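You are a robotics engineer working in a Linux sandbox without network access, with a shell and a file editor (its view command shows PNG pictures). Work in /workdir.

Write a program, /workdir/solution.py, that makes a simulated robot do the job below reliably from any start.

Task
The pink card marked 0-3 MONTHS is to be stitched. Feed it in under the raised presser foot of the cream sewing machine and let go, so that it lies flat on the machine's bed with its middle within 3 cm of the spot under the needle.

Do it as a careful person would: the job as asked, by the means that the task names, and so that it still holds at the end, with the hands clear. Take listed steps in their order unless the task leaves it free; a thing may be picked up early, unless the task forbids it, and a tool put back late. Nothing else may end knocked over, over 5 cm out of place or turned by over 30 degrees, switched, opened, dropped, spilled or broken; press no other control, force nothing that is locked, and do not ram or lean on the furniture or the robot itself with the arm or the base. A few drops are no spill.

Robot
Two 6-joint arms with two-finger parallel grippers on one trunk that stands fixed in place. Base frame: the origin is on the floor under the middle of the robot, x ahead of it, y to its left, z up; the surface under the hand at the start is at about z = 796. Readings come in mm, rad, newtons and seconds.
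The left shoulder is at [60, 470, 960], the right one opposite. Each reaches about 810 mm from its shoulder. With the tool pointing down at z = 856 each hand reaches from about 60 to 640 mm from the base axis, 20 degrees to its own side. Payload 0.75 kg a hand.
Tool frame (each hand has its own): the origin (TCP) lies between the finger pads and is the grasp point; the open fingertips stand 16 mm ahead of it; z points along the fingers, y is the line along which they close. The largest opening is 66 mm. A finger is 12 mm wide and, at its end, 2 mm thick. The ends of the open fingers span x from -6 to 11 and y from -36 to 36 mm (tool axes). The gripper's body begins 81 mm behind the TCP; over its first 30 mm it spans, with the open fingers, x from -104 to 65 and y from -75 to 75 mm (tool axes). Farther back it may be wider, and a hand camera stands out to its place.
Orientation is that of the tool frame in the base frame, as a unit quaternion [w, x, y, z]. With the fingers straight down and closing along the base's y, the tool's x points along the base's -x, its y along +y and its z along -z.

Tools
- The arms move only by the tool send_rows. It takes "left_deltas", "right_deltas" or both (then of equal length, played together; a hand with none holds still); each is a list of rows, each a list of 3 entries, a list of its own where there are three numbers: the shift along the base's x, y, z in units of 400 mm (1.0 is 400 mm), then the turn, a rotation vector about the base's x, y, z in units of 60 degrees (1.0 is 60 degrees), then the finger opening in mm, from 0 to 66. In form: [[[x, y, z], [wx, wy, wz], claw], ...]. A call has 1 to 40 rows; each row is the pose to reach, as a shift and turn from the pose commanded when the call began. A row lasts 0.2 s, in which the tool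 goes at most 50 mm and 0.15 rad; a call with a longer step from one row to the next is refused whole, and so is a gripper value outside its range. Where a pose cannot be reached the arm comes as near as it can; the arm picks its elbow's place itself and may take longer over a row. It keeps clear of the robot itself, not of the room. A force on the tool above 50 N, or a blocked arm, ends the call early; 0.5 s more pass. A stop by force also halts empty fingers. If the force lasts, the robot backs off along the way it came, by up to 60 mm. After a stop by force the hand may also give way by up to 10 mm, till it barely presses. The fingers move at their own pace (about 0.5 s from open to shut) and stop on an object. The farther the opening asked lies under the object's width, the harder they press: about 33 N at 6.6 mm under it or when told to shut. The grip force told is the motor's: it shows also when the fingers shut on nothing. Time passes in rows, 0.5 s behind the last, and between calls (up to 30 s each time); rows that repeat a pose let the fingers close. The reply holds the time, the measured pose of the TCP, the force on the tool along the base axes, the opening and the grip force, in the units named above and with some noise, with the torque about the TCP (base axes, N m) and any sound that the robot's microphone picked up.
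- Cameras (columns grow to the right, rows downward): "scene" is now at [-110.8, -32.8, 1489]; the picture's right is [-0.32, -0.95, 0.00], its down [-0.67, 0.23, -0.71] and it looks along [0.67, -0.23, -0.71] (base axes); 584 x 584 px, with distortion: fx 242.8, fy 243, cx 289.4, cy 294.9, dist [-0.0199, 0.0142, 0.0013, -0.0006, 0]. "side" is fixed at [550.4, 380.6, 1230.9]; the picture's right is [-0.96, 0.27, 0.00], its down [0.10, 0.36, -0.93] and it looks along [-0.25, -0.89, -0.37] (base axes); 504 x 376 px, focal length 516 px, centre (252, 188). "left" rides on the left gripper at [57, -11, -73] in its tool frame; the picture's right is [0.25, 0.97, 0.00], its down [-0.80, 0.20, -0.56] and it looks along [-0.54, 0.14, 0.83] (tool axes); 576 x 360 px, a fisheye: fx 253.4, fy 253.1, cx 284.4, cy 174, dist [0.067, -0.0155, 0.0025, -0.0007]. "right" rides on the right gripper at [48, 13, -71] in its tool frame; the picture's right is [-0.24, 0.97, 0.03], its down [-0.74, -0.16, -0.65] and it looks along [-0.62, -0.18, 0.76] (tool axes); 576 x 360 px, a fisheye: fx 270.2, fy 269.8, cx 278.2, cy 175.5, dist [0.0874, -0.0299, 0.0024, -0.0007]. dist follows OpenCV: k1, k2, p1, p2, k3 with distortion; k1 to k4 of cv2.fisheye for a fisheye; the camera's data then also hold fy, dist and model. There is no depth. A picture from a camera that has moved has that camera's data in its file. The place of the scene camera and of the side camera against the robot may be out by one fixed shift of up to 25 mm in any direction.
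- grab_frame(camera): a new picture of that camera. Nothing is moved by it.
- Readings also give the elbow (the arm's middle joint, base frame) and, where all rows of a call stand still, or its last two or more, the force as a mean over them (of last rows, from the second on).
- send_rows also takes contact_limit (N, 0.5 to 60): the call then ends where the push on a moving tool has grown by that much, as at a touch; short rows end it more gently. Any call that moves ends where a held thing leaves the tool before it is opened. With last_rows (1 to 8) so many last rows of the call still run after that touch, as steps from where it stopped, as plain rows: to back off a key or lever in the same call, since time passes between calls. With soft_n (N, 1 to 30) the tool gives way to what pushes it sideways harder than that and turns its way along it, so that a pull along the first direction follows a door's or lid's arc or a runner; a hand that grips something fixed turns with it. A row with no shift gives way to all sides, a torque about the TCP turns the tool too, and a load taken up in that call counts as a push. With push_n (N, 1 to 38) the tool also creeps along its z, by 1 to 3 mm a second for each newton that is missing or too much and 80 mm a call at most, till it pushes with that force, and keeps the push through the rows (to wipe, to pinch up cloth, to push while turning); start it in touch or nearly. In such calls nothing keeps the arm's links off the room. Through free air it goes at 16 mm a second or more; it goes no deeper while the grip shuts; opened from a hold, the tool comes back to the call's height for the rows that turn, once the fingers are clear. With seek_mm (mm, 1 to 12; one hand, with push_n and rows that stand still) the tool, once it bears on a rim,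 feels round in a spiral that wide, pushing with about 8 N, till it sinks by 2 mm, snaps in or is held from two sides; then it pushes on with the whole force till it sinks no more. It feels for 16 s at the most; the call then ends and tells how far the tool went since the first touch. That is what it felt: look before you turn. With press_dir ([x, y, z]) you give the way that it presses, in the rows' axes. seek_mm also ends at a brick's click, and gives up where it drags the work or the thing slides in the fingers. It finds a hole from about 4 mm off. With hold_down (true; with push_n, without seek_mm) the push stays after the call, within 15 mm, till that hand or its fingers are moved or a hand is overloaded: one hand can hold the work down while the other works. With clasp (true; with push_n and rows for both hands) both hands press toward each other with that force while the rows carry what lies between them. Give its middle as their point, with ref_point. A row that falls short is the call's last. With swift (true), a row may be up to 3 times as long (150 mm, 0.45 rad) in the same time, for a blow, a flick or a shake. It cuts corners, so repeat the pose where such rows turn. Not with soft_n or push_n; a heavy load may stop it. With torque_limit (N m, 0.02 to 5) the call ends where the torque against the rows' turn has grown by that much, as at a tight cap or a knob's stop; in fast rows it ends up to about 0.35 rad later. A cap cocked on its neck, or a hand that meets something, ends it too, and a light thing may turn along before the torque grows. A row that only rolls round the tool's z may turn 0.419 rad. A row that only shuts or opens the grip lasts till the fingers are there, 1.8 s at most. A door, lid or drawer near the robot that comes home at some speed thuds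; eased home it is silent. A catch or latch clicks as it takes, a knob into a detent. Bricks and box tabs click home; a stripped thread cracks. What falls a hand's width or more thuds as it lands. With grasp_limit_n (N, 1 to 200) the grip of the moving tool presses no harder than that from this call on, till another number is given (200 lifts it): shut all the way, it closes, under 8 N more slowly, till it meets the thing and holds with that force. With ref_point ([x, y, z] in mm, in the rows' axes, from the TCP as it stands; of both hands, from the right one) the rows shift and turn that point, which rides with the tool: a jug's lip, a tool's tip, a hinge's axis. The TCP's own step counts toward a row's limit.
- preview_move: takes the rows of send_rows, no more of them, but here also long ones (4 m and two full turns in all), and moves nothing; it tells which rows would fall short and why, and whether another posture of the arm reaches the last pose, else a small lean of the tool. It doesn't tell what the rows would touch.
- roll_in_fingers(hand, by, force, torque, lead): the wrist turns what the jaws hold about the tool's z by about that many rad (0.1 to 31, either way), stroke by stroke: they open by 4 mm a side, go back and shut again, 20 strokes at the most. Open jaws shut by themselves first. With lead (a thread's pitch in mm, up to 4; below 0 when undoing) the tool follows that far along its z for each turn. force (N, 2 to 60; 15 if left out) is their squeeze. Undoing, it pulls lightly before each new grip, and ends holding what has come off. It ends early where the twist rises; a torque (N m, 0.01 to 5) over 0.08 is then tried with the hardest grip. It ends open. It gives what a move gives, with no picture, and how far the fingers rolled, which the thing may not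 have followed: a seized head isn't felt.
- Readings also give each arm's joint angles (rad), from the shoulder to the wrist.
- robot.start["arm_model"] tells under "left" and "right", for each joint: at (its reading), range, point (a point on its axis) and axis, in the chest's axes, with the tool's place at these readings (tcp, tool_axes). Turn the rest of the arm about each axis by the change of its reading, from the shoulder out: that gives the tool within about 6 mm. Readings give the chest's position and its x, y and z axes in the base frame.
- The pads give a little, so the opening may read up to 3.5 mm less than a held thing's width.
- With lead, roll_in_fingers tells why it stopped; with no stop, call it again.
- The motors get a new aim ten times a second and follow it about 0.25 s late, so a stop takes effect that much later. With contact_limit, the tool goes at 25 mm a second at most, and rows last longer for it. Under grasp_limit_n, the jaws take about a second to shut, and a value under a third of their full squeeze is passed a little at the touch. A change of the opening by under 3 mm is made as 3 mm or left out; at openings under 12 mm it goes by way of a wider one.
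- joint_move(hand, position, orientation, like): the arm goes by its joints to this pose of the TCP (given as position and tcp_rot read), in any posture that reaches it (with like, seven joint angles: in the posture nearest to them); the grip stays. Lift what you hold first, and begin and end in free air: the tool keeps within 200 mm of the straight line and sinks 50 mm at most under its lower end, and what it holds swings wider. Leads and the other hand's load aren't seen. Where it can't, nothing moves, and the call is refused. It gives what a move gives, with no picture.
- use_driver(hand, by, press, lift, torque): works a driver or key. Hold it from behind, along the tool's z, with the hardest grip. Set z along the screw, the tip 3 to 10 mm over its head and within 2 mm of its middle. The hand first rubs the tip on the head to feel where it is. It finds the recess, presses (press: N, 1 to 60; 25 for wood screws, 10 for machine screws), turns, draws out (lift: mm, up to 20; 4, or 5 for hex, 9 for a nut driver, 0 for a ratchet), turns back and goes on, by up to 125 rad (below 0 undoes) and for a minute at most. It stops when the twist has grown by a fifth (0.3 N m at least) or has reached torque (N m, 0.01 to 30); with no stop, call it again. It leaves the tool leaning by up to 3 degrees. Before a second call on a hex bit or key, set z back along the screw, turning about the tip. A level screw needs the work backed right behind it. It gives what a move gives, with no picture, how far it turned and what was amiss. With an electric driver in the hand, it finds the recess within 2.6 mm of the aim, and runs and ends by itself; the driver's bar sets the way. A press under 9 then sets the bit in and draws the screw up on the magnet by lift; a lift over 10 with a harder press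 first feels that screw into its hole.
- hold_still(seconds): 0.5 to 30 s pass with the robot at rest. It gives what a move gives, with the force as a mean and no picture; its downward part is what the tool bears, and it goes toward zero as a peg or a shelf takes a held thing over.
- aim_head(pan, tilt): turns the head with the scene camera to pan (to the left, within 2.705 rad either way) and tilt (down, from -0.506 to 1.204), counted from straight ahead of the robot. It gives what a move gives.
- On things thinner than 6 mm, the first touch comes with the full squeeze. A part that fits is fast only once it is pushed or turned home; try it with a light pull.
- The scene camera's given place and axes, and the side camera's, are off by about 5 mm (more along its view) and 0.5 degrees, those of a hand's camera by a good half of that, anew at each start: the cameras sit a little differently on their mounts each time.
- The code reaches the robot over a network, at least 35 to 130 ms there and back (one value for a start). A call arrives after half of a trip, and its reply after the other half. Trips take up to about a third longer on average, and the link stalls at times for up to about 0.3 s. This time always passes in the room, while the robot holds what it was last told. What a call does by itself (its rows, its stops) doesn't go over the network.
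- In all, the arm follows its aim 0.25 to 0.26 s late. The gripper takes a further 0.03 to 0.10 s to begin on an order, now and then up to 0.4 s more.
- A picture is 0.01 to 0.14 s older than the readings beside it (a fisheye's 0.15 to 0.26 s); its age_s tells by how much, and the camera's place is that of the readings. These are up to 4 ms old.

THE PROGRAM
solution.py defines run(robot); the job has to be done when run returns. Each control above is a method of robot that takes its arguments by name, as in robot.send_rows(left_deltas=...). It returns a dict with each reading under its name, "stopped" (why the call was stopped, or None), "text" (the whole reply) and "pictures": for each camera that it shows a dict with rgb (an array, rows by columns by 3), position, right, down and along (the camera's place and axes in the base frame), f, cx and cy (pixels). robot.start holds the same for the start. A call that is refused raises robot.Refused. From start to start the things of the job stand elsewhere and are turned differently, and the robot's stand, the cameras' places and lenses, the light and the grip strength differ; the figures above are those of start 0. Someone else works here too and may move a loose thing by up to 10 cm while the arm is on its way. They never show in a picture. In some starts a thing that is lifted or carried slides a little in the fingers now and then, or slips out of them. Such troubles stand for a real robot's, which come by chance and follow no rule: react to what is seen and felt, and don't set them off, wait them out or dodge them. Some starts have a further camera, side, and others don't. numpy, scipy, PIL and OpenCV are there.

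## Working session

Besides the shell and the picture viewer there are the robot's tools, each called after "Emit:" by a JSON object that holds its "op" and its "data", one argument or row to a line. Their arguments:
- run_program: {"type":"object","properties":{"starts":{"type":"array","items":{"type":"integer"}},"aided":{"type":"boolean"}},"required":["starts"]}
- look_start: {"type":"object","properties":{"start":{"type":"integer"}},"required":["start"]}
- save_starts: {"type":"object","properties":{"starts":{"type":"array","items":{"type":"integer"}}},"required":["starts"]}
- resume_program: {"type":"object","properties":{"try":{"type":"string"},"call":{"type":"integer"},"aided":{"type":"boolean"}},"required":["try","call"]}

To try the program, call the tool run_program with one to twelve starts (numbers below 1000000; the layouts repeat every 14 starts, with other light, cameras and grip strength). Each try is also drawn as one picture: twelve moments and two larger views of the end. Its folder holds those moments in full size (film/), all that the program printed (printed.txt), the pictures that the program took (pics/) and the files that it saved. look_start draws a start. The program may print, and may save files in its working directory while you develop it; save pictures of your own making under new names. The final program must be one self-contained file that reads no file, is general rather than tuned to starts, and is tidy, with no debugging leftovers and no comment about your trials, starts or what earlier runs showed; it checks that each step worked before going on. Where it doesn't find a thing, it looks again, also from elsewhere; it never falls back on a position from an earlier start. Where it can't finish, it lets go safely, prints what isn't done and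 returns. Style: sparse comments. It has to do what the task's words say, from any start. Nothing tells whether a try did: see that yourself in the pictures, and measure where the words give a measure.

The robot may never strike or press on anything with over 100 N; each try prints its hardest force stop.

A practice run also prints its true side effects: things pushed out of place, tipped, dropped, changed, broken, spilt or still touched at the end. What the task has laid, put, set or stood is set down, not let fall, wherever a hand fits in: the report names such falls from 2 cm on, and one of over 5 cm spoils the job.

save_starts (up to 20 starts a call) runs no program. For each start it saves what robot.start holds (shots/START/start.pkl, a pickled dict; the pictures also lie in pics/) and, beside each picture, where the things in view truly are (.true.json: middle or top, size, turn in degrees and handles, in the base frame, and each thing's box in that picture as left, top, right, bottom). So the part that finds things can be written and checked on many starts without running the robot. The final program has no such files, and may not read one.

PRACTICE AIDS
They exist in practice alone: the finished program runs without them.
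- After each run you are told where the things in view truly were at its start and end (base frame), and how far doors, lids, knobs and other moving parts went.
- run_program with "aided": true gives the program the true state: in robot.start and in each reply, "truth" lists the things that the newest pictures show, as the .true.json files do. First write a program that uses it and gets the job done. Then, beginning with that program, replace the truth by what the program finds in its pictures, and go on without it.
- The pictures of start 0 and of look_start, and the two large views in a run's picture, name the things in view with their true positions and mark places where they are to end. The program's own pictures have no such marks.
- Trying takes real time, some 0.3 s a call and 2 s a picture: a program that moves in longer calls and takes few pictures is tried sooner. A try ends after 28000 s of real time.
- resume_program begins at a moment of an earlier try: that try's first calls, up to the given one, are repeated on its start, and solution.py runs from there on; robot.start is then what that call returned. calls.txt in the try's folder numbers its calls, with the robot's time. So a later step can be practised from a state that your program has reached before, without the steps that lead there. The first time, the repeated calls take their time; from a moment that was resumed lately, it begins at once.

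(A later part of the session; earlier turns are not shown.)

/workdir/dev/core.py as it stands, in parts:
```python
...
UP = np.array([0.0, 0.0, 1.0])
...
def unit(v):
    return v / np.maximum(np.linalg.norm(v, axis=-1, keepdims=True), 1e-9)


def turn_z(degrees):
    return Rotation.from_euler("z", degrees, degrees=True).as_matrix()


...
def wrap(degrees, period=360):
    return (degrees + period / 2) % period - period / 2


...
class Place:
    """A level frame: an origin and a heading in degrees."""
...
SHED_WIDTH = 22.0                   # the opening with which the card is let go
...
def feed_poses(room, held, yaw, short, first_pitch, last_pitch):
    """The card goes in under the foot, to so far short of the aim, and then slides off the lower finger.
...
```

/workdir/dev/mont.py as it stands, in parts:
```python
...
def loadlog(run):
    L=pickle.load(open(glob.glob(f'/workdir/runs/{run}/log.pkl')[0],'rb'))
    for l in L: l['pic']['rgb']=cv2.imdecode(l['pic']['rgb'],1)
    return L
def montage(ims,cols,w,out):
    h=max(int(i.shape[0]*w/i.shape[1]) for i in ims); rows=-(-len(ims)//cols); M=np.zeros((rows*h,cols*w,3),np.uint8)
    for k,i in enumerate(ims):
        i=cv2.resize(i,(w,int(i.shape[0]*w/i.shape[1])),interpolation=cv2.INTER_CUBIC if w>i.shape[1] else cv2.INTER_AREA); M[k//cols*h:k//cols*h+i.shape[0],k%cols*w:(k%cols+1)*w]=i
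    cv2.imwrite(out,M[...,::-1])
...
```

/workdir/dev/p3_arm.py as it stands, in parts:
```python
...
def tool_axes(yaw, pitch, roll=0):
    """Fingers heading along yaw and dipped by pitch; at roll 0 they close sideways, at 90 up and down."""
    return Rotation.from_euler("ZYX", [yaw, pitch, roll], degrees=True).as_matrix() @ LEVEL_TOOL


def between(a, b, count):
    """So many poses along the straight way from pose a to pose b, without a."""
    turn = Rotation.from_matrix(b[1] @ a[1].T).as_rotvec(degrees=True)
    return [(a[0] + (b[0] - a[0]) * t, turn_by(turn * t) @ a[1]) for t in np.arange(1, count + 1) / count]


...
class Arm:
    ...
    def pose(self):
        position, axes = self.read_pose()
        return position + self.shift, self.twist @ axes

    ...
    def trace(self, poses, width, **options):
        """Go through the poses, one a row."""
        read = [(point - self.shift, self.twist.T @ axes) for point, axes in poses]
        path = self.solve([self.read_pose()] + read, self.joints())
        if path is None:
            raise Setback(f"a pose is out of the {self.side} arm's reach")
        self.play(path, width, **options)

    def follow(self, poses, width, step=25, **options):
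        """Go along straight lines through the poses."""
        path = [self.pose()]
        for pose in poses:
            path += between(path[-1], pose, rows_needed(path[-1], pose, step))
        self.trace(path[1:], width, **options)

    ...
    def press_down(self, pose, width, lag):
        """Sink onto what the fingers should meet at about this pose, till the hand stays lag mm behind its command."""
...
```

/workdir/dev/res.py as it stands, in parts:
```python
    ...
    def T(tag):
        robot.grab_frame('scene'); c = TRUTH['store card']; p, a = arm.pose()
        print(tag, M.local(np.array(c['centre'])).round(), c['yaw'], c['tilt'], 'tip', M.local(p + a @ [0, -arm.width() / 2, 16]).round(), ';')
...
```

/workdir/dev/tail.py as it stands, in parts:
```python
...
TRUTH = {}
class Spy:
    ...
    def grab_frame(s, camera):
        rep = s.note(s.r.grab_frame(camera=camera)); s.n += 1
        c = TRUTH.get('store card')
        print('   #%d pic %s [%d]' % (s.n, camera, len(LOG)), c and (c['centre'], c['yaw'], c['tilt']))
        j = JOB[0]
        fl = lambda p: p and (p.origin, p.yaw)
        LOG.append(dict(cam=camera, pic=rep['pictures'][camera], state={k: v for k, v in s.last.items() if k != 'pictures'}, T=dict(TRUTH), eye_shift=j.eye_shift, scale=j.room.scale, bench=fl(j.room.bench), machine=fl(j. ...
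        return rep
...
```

View /workdir/m1.png

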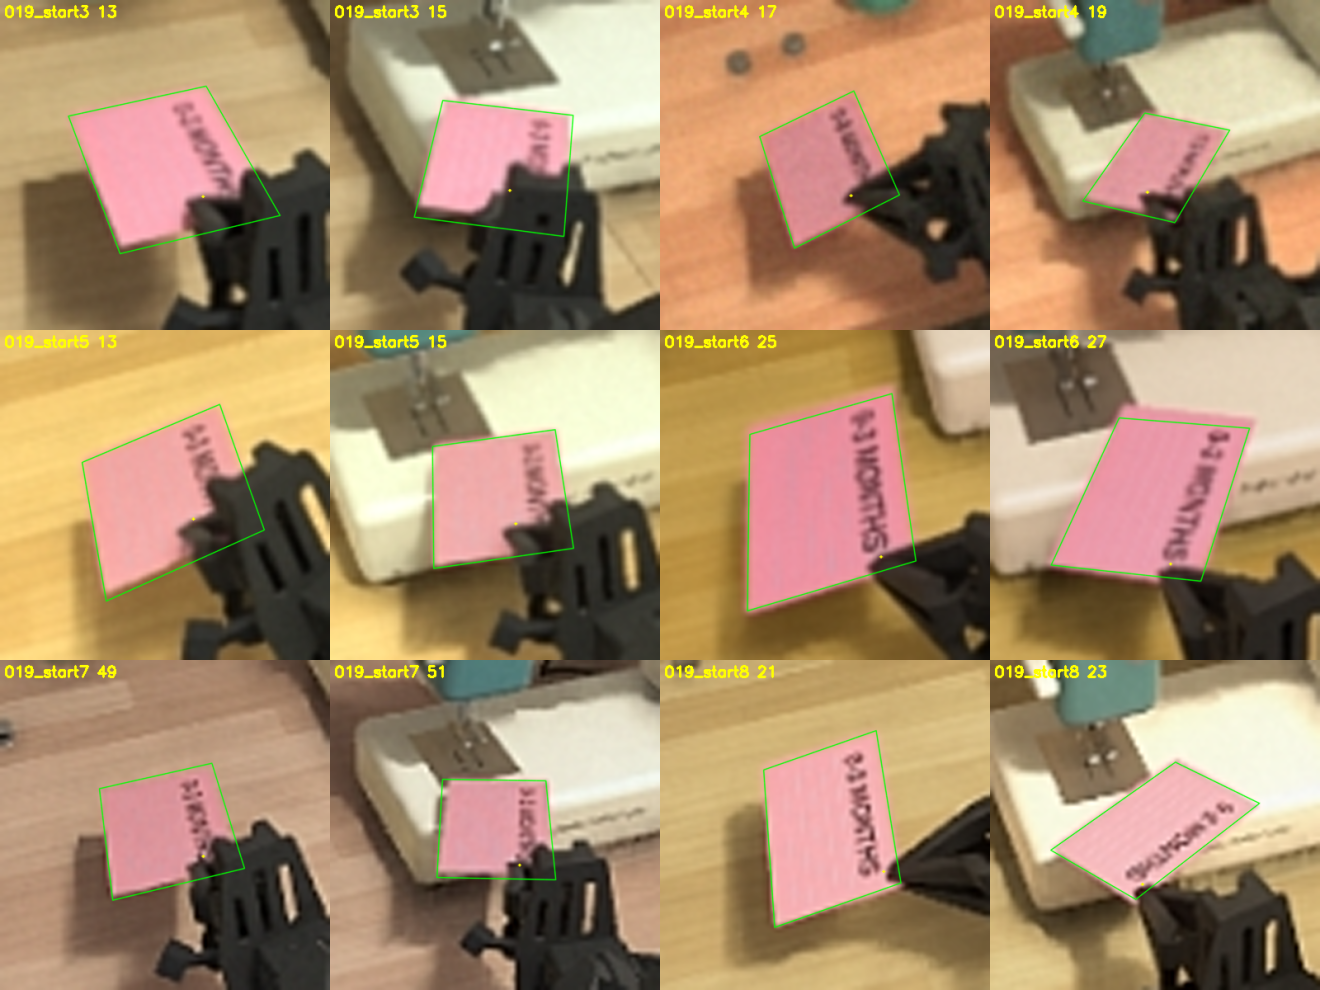

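```bash
cd /workdir/dev; sed -n 62,70p ../runs/019_start3/calls.txt | cut -c1-150; ls ../runs/019_start3/pics | head -5; cat > b1.py <<'EOF'
held = Place([29, 4.1, 0], -9.1)
feed = feed_poses(room, held, -20, 16, 22, 52)
arm.backward = np.array([1,0,1,0,0,0], bool)
def P(tag):
    robot.grab_frame('right'); T(tag)
P('fed')
poses = between(arm.pose(), feed["opened"], 3)
arm.trace(poses + poses[-1:], [9, 16, SHED_WIDTH, SHED_WIDTH]); P('open')
for p in feed['shed']:
    arm.follow([p], SHED_WIDTH, step=7); P('shed')
EOF
python res.py 019_start3 15 b1.py
```

```text
62 139.1 s grab_frame
63 139.2 s grab_frame
64 140.3 s send_rows
65 143.7 s send_rows
66 145.3 s send_rows
67 147.5 s send_rows
68 151.1 s send_rows
69 152.3 s send_rows
70 157.6 s send_rows
000_left.json
000_left.png
000_right.json
000_right.png
000_scene.json
```

Emit:
{"op": "resume_program", "data": {
  "try": "019_start3",
  "call": 65,
  "aided": true
}}

```text
start 3: the program ran to its end; ended at 154 s after 20 calls; force stops 0; side effects: card is still touched; picture: runs/020_start3/film.png
truly, at the start (base frame, mm): store card middle [375.0, -211.0, 909.0], turned 178.0 degrees; sewing machine bed top [555.0, -430.0, 981.0], turned -92.0 degrees; blue bib middle [467.0, 459.0, 908.0], its own corners [[542.0, 534.0, 908.0], [408.0, 541.0, 908.0], [395.0, 387.0, 908.0], [529.0, 380.0, 909.0]], 100% lying open; sewing machine sew button middle [513.0, -481.0, 1140.0], slid to -0.0 (shut 0.0, open 3.0); sewing machine foot lever middle [541.0, -356.0, 1117.0], turned to 0.1 degrees (shut 0.0, open 50.0); sewing machine needle bar middle [554.0, -409.0, 1053.0], slid to 1.0 (shut 0.0, open 28.0); yarn winder crank middle [643.0, 492.0, 970.0], turned to -0.0 degrees (shut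 0.0, open 360.0); sewing machine presser foot middle [569.0, -410.0, 1027.0], slid to 0.0 (shut 0.0, open 24.0); denim patch middle [460.0, 250.0, 909.0], its own corners [[529.0, 310.0, 908.0], [406.0, 315.0, 913.0], [392.0, 193.0, 908.0], [516.0, 186.0, 908.0]], 100% lying open; sewing machine middle [562.0, -535.0, 1071.0], turned -92.0 degrees; sewing machine stitch dial middle [472.0, -671.0, 1075.0], turned to 0.0 degrees (shut 0.0, open 120.0); yarn winder cone middle [744.0, 516.0, 1003.0], turned to -0.0 degrees (shut 0.0, open 360.0); sewing machine power switch middle [459.0, -699.0, 937.0], slid to -0.0 (shut 0.0, open 15.0); fabric shaver power switch middle [639.0, -210.0, 996.0], slid to -0.0 (shut 0.0, open 15.0); bag strap middle [738.0, 323.0, 909.0], turned 178.0 degrees
truly, at the end (base frame, mm): store card middle [478.0, -379.0, 987.0], turned 150.0 degrees; sewing machine bed top [555.0, -430.0, 981.0], turned -92.0 degrees; sewing machine needle bar middle [554.0, -409.0, 1053.0], slid to 1.4 (shut 0.0, open 28.0); sewing machine presser foot middle [569.0, -410.0, 1027.0], slid to 0.0 (shut 0.0, open 24.0); sewing machine foot lever middle [541.0, -356.0, 1117.0], turned to 0.1 degrees (shut 0.0, open 50.0); sewing machine sew button middle [513.0, -481.0, 1140.0], slid to -0.0 (shut 0.0, open 3.0); sewing machine middle [562.0, -535.0, 1071.0], turned -92.0 degrees; fabric shaver power switch middle [639.0, -210.0, 996.0], slid to -0.0 (shut 0.0, open 15.0); fabric shaver middle [663.0, -196.0, 978.0], turned -61.0 degrees; sewing machine stitch dial middle [472.0, -671.0, 1075.0], turned to 0.0 degrees (shut 0.0, open 120.0); blue bib middle [467.0, 459.0, 908.0], its own corners [[542.0, 534.0, 908.0], [408.0, 541.0, 908.0], [395.0, 387.0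, 908.0], [529.0, 380.0, 909.0]], 100% lying open; sewing machine cord middle [727.0, -646.0, 924.0]; bobbin middle [733.0, -55.0, 913.0], turned 165.0 degrees
truly, parts that move: sewing machine sew button slides from 0 (shut) to 3 (open) mm: -0 at the start, -0 to -0 on the way, -0 at the end; sewing machine foot lever turns from 0 (shut) to 50 (open) degrees: 0.1 at the start, 0.1 to 0.1 on the way, 0.1 at the end; sewing machine needle bar slides from 0 (shut) to 28 (open) mm: 1 at the start, 1 to 1.4 on the way, 1.4 at the end; yarn winder crank turns from 0 (shut) to 360 (open) degrees: -0 at the start, -0 to -0 on the way, -0 at the end; sewing machine presser foot slides from 0 (shut) to 24 (open) mm: 0 at the start, 0 to 0 on the way, 0 at the end; sewing machine stitch dial turns from 0 (shut) to 120 (open) degrees: 0 at the start, 0 to 0 on the way, 0 at the end; yarn winder cone turns from 0 (shut) to 360 (open) degrees: -0 at the start, -0 to -0 on the way, -0 at the end; sewing machine power switch slides from 0 (shut) to 15 (open) mm: -0 at the start, -0 to -0 on the way, -0 at the end
fed [-8.  1.  7.] 150.0 7 tip [-45.  17.  14.] ; open [-6.  1.  7.] 150.0 8 tip [-43.  18.  15.] ; shed [-11.   2.   6.] 150.0 6 tip [-49.  18.   8.] ; shed [-23.   6.   7.] 149.0 6 tip [-68.  26.   6.] ; shed [-35.   9.   7.] 150.0 7 tip [-87.  34.   8.] ; shed [-51.  14.   7.] 150.0 7 tip [-107.   41.    7.] ; shed [-78.  23.   5.] 150.0 5 tip [-137.   51.    7.] ;
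```

```bash
cd /workdir/dev; python - <<'EOF'
from mont import *
L=loadlog('020_start3'); ims=[l['pic']['rgb'][10:250,100:400].copy() for l in L if l['cam']=='right']
montage(ims[1:],3,450,'/workdir/m1.png')
EOF
```

```text
(no output)
```

View /workdir/m1.png

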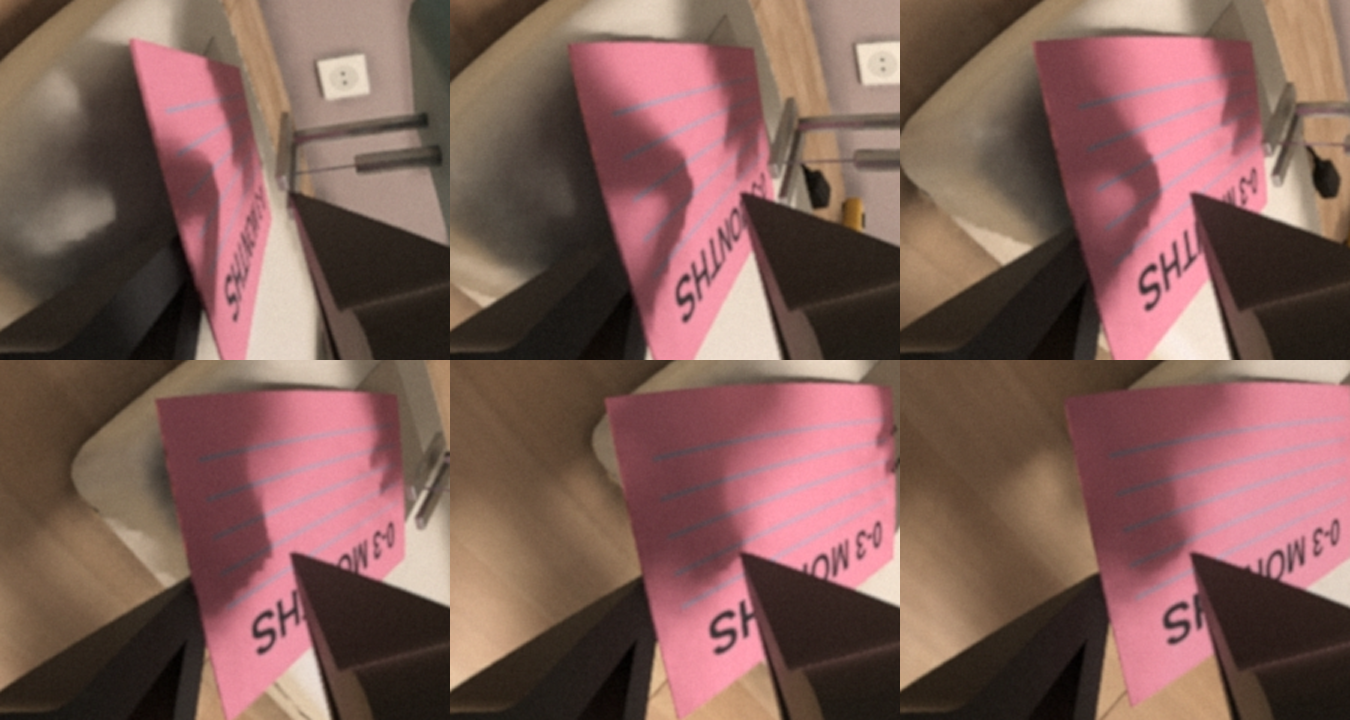

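```bash
cd /workdir/dev; awk '/> slide/{n++} n==2' ../runs/019_start7/trace.txt | cut -c1-200 | head -20; cat > b1.py <<'EOF'
def C():
    robot.grab_frame('right'); c = TRUTH['store card']; return np.array(c['centre']), c['yaw']
off = job.card.origin - C()[0]
way = -1
for pitch, roll, lag, force in [(70, 0, 2.5, 0), (70, 0, 5, 0), (70, 0, 9, 0), (70, 0, 3, 1), (70, 0, 6, 12), (50, 0, 3, 0), (70, 90, 3, 0), (70, 90, 6, 3), (70, 30, 6, 3), (88, 0, 6, 3)]:
    c0, y0 = C(); ax = tool_axes(50, pitch, roll)
    p = c0 + off + 1.2 * UP - ax @ [6 * (roll == 0), 0, 16]
    try:
        arm.press_down((p, ax), 0, lag)
    except Setback as e:
        print('E', e); continue
    p1 = arm.pose()[0]
    arm.follow([(p1 + [40 * way, 0, 0], arm.pose()[1])], 0, step=8, **(dict(push_n=force, press_dir=[0, 0, -1]) if force else {}))
    c1, y1 = C(); p2 = arm.pose()[0]
    arm.follow([(p2 + 30 * UP, ax)], 0)
    print('E', pitch, roll, lag, force, 'h %.1f' % (p1[2] - p[2]), 'finger', (p2 - p1).round(1), 'card', c1 - c0, ';')
    way = -1 if c1[0] > 440 else 1
EOF

```

```text
> slide ([-148.9   -6.2    0. ])
  plan_slide 0.2s {arm=right press=([506.4 -69.8 928.2] R[49.1 66.  -0. ]) width=0 shift=[-148.9   -6.2    0. ] joints=[ 0.7  0.4  1.3  0.1  1.1 -0.1]}
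   #31 t105.9 r travel n35 [ 229.6  535.6 -223.3] miss [ 2.7  2.2 -5.9] at [459.6 -93.4 999.6] w 65.9 F [-8. -8. -0.] 
   #32 pic right [7] ([488.0, -57.0, 910.0], -179.0, 0)
  gauge_on_card 3 O([ 4.5  1.9  0.6  1.4  1.3 -0.6] sc0.85 [1.  0.6 0.8 1. ])
   #33 pic scene [8] ([488.0, -57.0, 910.0], -179.0, 0)
  see_card 1.4s (O([-3.2  0.3  1.5 -0. ] sc0.88 [1.  1.  0.8 0.7]) P([493.9 -53.4 909.9] 0.9))
   #34 t109.0 r set_fingers n1 [ 0. -0. -0.] miss [ 0.2  0.6 -1.3] at [459.8 -92.8 998.3] w 0.0 F [4. 3. 6.] 
   #35 t110.2 r press_down n3 [ 34.1  11.9 -23.4] miss [-0.2 -2.5  3.4] at [493.7 -83.4 978.3] w 0.0 F [-17. -13.  -3.] 
   #36 t111.5 r press_down n3 [  8.2  11.7 -30.8] miss [ 1.1 -0.7  1.2] at [503.  -72.4 948.7] w 0.0 F [-17. -15.  -2.] 
   #37 t112.9 r press_down n4 [-1.1  0.7 -9.2] miss [0.7 0.1 1.1] at [502.6 -71.6 940.6] w 0.0 F [2. 1. 7.] 
  pressed #45 [50.8 21.2 13.1 10.9  8.6  5.9  3.6  3.4  3.2  3.2  3.2] xy [0.3 1.3]
   #46 pic scene [9] ([488.0, -57.0, 910.0], -179.0, 0)
  see_card 1.3s (O([ 1.2 -0.6  3.4 -0. ] sc0.78 [1.  1.  0.7 0.4]) P([494.2 -52.7 909.9] 1.8))
   #47 t125.1 r follow n16 [-148.9   -6.2   -0. ] miss [10.5 -1.9 -1. ] at [363.8 -78.5 929.7] w 0.0 F [17. 14.  5.] 
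   #48 t126.4 r back_out n3 [ 0.  0. 32.] miss [-11.4   1.6 -14.2] at [352.4 -76.9 947.5] w 0.0 F [ 1. -0. -9.] 
   #49 t127.8 r back_out n4 [-16.  -18.4  54.8] miss [-0.4  0.5 -0.3] at [ 336.   -94.8 1002. ] w 0.0 F [ 0.  0. -9.] 
> step ()
   #50 t133.2 r travel n23 [-105.3 -534.3  224.9] miss [-2.2 -0.6  3.7] at [ 228.5 -629.7 1230.6] w 65.9 F [ 6. -3.  1.] 
   #51 pic scene [10] ([461.0, -59.0, 910.0], -180.0, 0)
```

```bash
cd /workdir/dev; python res.py 019_start7 8 b1.py
```

```text
(no output)
```

Emit:
{"op": "resume_program", "data": {
  "try": "019_start7",
  "call": 34,
  "aided": true
}}

```text
start 7: the program ran to its end; ended at 257 s after 153 calls; force stops 0; side effects: the hand isn't clear of card; picture: runs/021_start7/film.png
truly, at the start (base frame, mm): store card middle [524.0, -55.0, 910.0], turned -178.0 degrees; sewing machine bed top [584.0, -334.0, 983.0], turned -88.0 degrees; blue bib middle [427.0, 560.0, 909.0], its own corners [[497.0, 641.0, 909.0], [361.0, 638.0, 909.0], [359.0, 482.0, 909.0], [495.0, 484.0, 910.0]], 100% lying open; denim patch middle [435.0, 347.0, 910.0], its own corners [[501.0, 413.0, 909.0], [375.0, 409.0, 914.0], [371.0, 284.0, 909.0], [497.0, 287.0, 909.0]], 100% lying open; sewing machine foot lever middle [564.0, -260.0, 1121.0], turned to 0.1 degrees (shut 0.0, open 50.0); yarn winder crank middle [602.0, 606.0, 972.0], turned to -0.0 degrees (shut 0.0, open 360.0); sewing machine sew button middle [545.0, -389.0, 1144.0], slid to -0.0 (shut 0.0, open 3.0); sewing machine needle bar middle [581.0, -313.0, 1057.0], slid to 1.0 (shut 0.0, open 29.0); sewing machine presser foot middle [596.0, -313.0, 1030.0], slid to 0.0 (shut 0.0, open 24.0); belt punch lever middle [700.0, 256.0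, 1156.0], turned to -0.0 degrees (shut 0.0, open 32.0); yarn winder cone middle [703.0, 639.0, 1005.0], turned to -0.0 degrees (shut 0.0, open 360.0); bag strap middle [711.0, 442.0, 910.0], turned -178.0 degrees; bag strap middle [713.0, 395.0, 910.0], turned -178.0 degrees; belt punch ram middle [731.0, 257.0, 1065.0], slid to -0.0 (shut 0.0, open 40.0); sewing machine middle [599.0, -440.0, 1075.0], turned -88.0 degrees; sewing machine stitch dial middle [518.0, -584.0, 1078.0], turned to 0.0 degrees (shut 0.0, open 120.0)
truly, at the end (base frame, mm): store card middle [438.0, -61.0, 910.0], turned 170.0 degrees; sewing machine bed top [584.0, -334.0, 983.0], turned -88.0 degrees; bobbin middle [645.0, 50.0, 914.0], turned -151.0 degrees; bobbin middle [680.0, 84.0, 914.0], turned -128.0 degrees; sewing machine foot lever middle [564.0, -260.0, 1121.0], turned to 0.1 degrees (shut 0.0, open 50.0); sewing machine presser foot middle [596.0, -313.0, 1030.0], slid to 0.0 (shut 0.0, open 24.0); sewing machine needle bar middle [581.0, -313.0, 1057.0], slid to 1.0 (shut 0.0, open 29.0); fabric shaver power switch middle [742.0, -16.0, 999.0], slid to -0.0 (shut 0.0, open 15.0); bobbin middle [684.0, 164.0, 914.0], turned 167.0 degrees; fabric shaver middle [771.0, -19.0, 980.0], turned -96.0 degrees; blue bib middle [427.0, 560.0, 909.0], its own corners [[497.0, 641.0, 909.0], [361.0, 638.0, 909.0], [359.0, 482.0, 909.0], [495.0, 484.0, 910.0]], 100% lying open; sewing machine sew button middle [545.0, -389.0, 1144.0], slid to -0.0 (shut 0.0, open 3.0); denim patch middle [435.0, 347.0, 910.0], its own corners [[501.0, 413.0, 909.0], [375.0, 409.0, 914.0], [371.0, 284.0, 909.0], [497.0, 287.0, 909.0]], 100% lying open; bobbin middle [800.0, 168.0, 914.0], turned -159.0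 degrees; yarn winder crank middle [602.0, 606.0, 972.0], turned to -0.0 degrees (shut 0.0, open 360.0)
truly, parts that move: sewing machine foot lever turns from 0 (shut) to 50 (open) degrees: 0.1 at the start, 0.1 to 0.1 on the way, 0.1 at the end; yarn winder crank turns from 0 (shut) to 360 (open) degrees: -0 at the start, -0 to -0 on the way, -0 at the end; sewing machine sew button slides from 0 (shut) to 3 (open) mm: -0 at the start, -0 to -0 on the way, -0 at the end; sewing machine needle bar slides from 0 (shut) to 29 (open) mm: 1 at the start, 1 to 1 on the way, 1 at the end; sewing machine presser foot slides from 0 (shut) to 24 (open) mm: 0 at the start, 0 to 0 on the way, 0 at the end; belt punch lever turns from 0 (shut) to 32 (open) degrees: -0 at the start, -0 to -0 on the way, -0 at the end; yarn winder cone turns from 0 (shut) to 360 (open) degrees: -0 at the start, -0 to -0 on the way, -0 at the end; belt punch ram slides from 0 (shut) to 40 (open) mm: -0 at the start, -0 to -0 on the way, -0 at the end
E 70 0 2.5 0 h 3.2 finger [-37.   -1.    0.4] card [-7. -1.  1.] ; E 70 0 5 0 h 2.9 finger [-37.5   0.3   0.9] card [-9. -1.  2.] ; E 70 0 9 0 h 3.5 finger [-33.3  -3.4   0.4] card [-8. -1.  2.] ; E 70 0 3 1 h 3.5 finger [-36.4  -0.7   0.5] card [-9. -1.  2.] ; E 70 0 6 12 h 3.3 finger [-24.5  -4.5   0.8] card [-4. -1.  0.] ; E 50 0 3 0 h 5.3 finger [-38.6   0.5   0.5] card [-8. -1.  2.] ; E 70 90 3 0 h 2.6 finger [38.3  4.2  0. ] card [8. 2. 2.] ; E 70 90 6 3 h 2.8 finger [-31.8  -2.5   0.5] card [-7.  0.  2.] ; E 70 30 6 3 h 4.9 finger [37.4  2.6  0. ] card [10.  1.  2.] ; E 88 0 6 3 h 1.6 finger [-31.8  -3.8   0.6] card [-9. -1.  2.] ;
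```

```bash
cd /workdir/dev; cat > b1.py <<'EOF'
def C():
    robot.grab_frame('right'); c = TRUTH['store card']; return np.array(c['centre']), wrap(c['yaw'], 180), c['tilt']
off = job.card.origin - C()[0]
def axes_for(ahead, pitch, across):
    z = tool_axes(ahead, pitch)[:, 2]; y = unit(across - (across @ z) * z); return np.c_[np.cross(y, z), y, z]
for way, yaw, pitch, roll, width, lag, force in [(-1, 50, 62, 0, 0, 5, 3), (1, 50, 70, 0, 0, 5, 3), (-1, 50, 50, 0, 0, 5, 0), (1, None, 80, 0, 30, 5, 3), (-1, None, 62, 0, 30, 5, 3), (1, None, 75, 90, 0, 5, 3), (-1, None, 62, 90, 0, 5, 3)]:
    c0, y0, _ = C(); ax = tool_axes(y0 if yaw is None else yaw, pitch, roll); d = turn_z(y0)[:, 0] * way
    p = c0 + off - 1.2 * UP - d * (60 * room.scale + 14) - ax @ [6 * (roll == 0), 0, 16]
    try:
        arm.follow([(p + 40 * UP, ax)], width)
        arm.press_down((p, ax), width, lag)
        p1 = arm.pose()[0]
        arm.follow([(p1 + 84 * d, arm.pose()[1])], width, step=8, **(dict(push_n=force, press_dir=[0, 0, -1]) if force else {}))
    except Setback as e:
        print('E', e); continue
    c1, y1, t = C(); p2 = arm.pose()[0]
    arm.follow([(p2 + 30 * UP - 8 * d, ax)], width); c2, y2, _ = C()
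    print('E', way, yaw, pitch, roll, width, force, 'h %.1f' % (p1[2] - p[2]), 'finger', (p2 - p1).round(1), 'card', c1 - c0, y1 - y0, t, c2 - c1, ';')
EOF
python res.py 019_start7 8 b1.py
```

```text
(no output)
```

Emit:
{"op": "resume_program", "data": {
  "try": "019_start7",
  "call": 34,
  "aided": true
}}

```text
start 7: the program ran to its end; ended at 198 s after 86 calls; force stops 0; side effects: none; picture: runs/022_start7/film.png
truly, at the start (base frame, mm): store card middle [524.0, -55.0, 910.0], turned -178.0 degrees; sewing machine bed top [584.0, -334.0, 983.0], turned -88.0 degrees; blue bib middle [427.0, 560.0, 909.0], its own corners [[497.0, 641.0, 909.0], [361.0, 638.0, 909.0], [359.0, 482.0, 909.0], [495.0, 484.0, 910.0]], 100% lying open; denim patch middle [435.0, 347.0, 910.0], its own corners [[501.0, 413.0, 909.0], [375.0, 409.0, 914.0], [371.0, 284.0, 909.0], [497.0, 287.0, 909.0]], 100% lying open; sewing machine foot lever middle [564.0, -260.0, 1121.0], turned to 0.1 degrees (shut 0.0, open 50.0); yarn winder crank middle [602.0, 606.0, 972.0], turned to -0.0 degrees (shut 0.0, open 360.0); sewing machine sew button middle [545.0, -389.0, 1144.0], slid to -0.0 (shut 0.0, open 3.0); sewing machine needle bar middle [581.0, -313.0, 1057.0], slid to 1.0 (shut 0.0, open 29.0); sewing machine presser foot middle [596.0, -313.0, 1030.0], slid to 0.0 (shut 0.0, open 24.0); belt punch lever middle [700.0, 256.0, 1156.0], turned to -0.0 degrees (shut 0.0, open 32.0); yarn winder cone middle [703.0, 639.0, 1005.0], turned to -0.0 degrees (shut 0.0, open 360.0); bag strap middle [711.0, 442.0, 910.0], turned -178.0 degrees; bag strap middle [713.0, 395.0, 910.0], turned -178.0 degrees; belt punch ram middle [731.0, 257.0, 1065.0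], slid to -0.0 (shut 0.0, open 40.0); sewing machine middle [599.0, -440.0, 1075.0], turned -88.0 degrees; sewing machine stitch dial middle [518.0, -584.0, 1078.0], turned to 0.0 degrees (shut 0.0, open 120.0)
truly, at the end (base frame, mm): store card middle [560.0, -99.0, 910.0], turned 161.0 degrees; sewing machine bed top [584.0, -334.0, 983.0], turned -88.0 degrees; bobbin middle [645.0, 50.0, 914.0], turned -151.0 degrees; bobbin middle [680.0, 84.0, 914.0], turned -128.0 degrees; fabric shaver power switch middle [742.0, -16.0, 999.0], slid to -0.0 (shut 0.0, open 15.0); sewing machine foot lever middle [564.0, -260.0, 1121.0], turned to 0.1 degrees (shut 0.0, open 50.0); sewing machine presser foot middle [596.0, -313.0, 1030.0], slid to 0.0 (shut 0.0, open 24.0); sewing machine needle bar middle [581.0, -313.0, 1057.0], slid to 1.0 (shut 0.0, open 29.0); fabric shaver middle [771.0, -19.0, 980.0], turned -96.0 degrees; bobbin middle [684.0, 164.0, 914.0], turned 167.0 degrees; blue bib middle [427.0, 560.0, 909.0], its own corners [[497.0, 641.0, 909.0], [361.0, 638.0, 909.0], [359.0, 482.0, 909.0], [495.0, 484.0, 910.0]], 100% lying open; sewing machine sew button middle [545.0, -389.0, 1144.0], slid to -0.0 (shut 0.0, open 3.0); bobbin middle [800.0, 168.0, 914.0], turned -159.0 degrees; sewing machine middle [599.0, -440.0, 1075.0], turned -88.0 degrees; denim patch middle [435.0, 347.0, 910.0], its own corners [[501.0, 413.0, 909.0], [375.0, 409.0, 914.0], [371.0, 284.0, 909.0], [497.0, 287.0, 909.0]], 100% lying open; belt punch ram middle [731.0, 257.0, 1065.0], slid to -0.0 (shut 0.0, open 40.0)
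truly, parts that move: sewing machine foot lever turns from 0 (shut) to 50 (open) degrees: 0.1 at the start, 0.1 to 0.1 on the way, 0.1 at the end; yarn winder crank turns from 0 (shut) to 360 (open) degrees: -0 at the start, -0 to -0 on the way, -0 at the end; sewing machine sew button slides from 0 (shut) to 3 (open) mm: -0 at the start, -0 to -0 on the way, -0 at the end; sewing machine needle bar slides from 0 (shut) to 29 (open) mm: 1 at the start, 1 to 1 on the way, 1 at the end; sewing machine presser foot slides from 0 (shut) to 24 (open) mm: 0 at the start, 0 to 0 on the way, 0 at the end; belt punch lever turns from 0 (shut) to 32 (open) degrees: -0 at the start, -0 to -0 on the way, -0 at the end; yarn winder cone turns from 0 (shut) to 360 (open) degrees: -0 at the start, -0 to -0 on the way, -0 at the end; belt punch ram slides from 0 (shut) to 40 (open) mm: -0 at the start, -0 to -0 on the way, -0 at the end
E -1 50 62 0 0 3 h 2.8 finger [-74.   -4.2   1.2] card [-58.  11.   0.] -11.0 0 [-4.  1.  0.] ; E 1 50 70 0 0 3 h 4.2 finger [72.8 -8.7 -0.8] card [ 64. -15.   0.] -3.0 0 [ 3. -1.  0.] ; E -1 50 50 0 0 0 h 3.3 finger [-79.6  14.1   1.4] card [-64.   7.   0.] 6.0 0 [-1.  1.  0.] ; E 1 None 80 0 30 3 h 3.7 finger [75.5 -3.8 -0.8] card [ 65. -21.   6.] -16.0 7 [ 5.  2. -6.] ; E a pose is out of the right arm's reach E 1 None 75 90 0 3 h 3.6 finger [ 65.2 -14.2  -0.7] card [ 51. -21.   0.] -2.0 0 [11. -6.  0.] ; E a pose is out of the right arm's reach
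```

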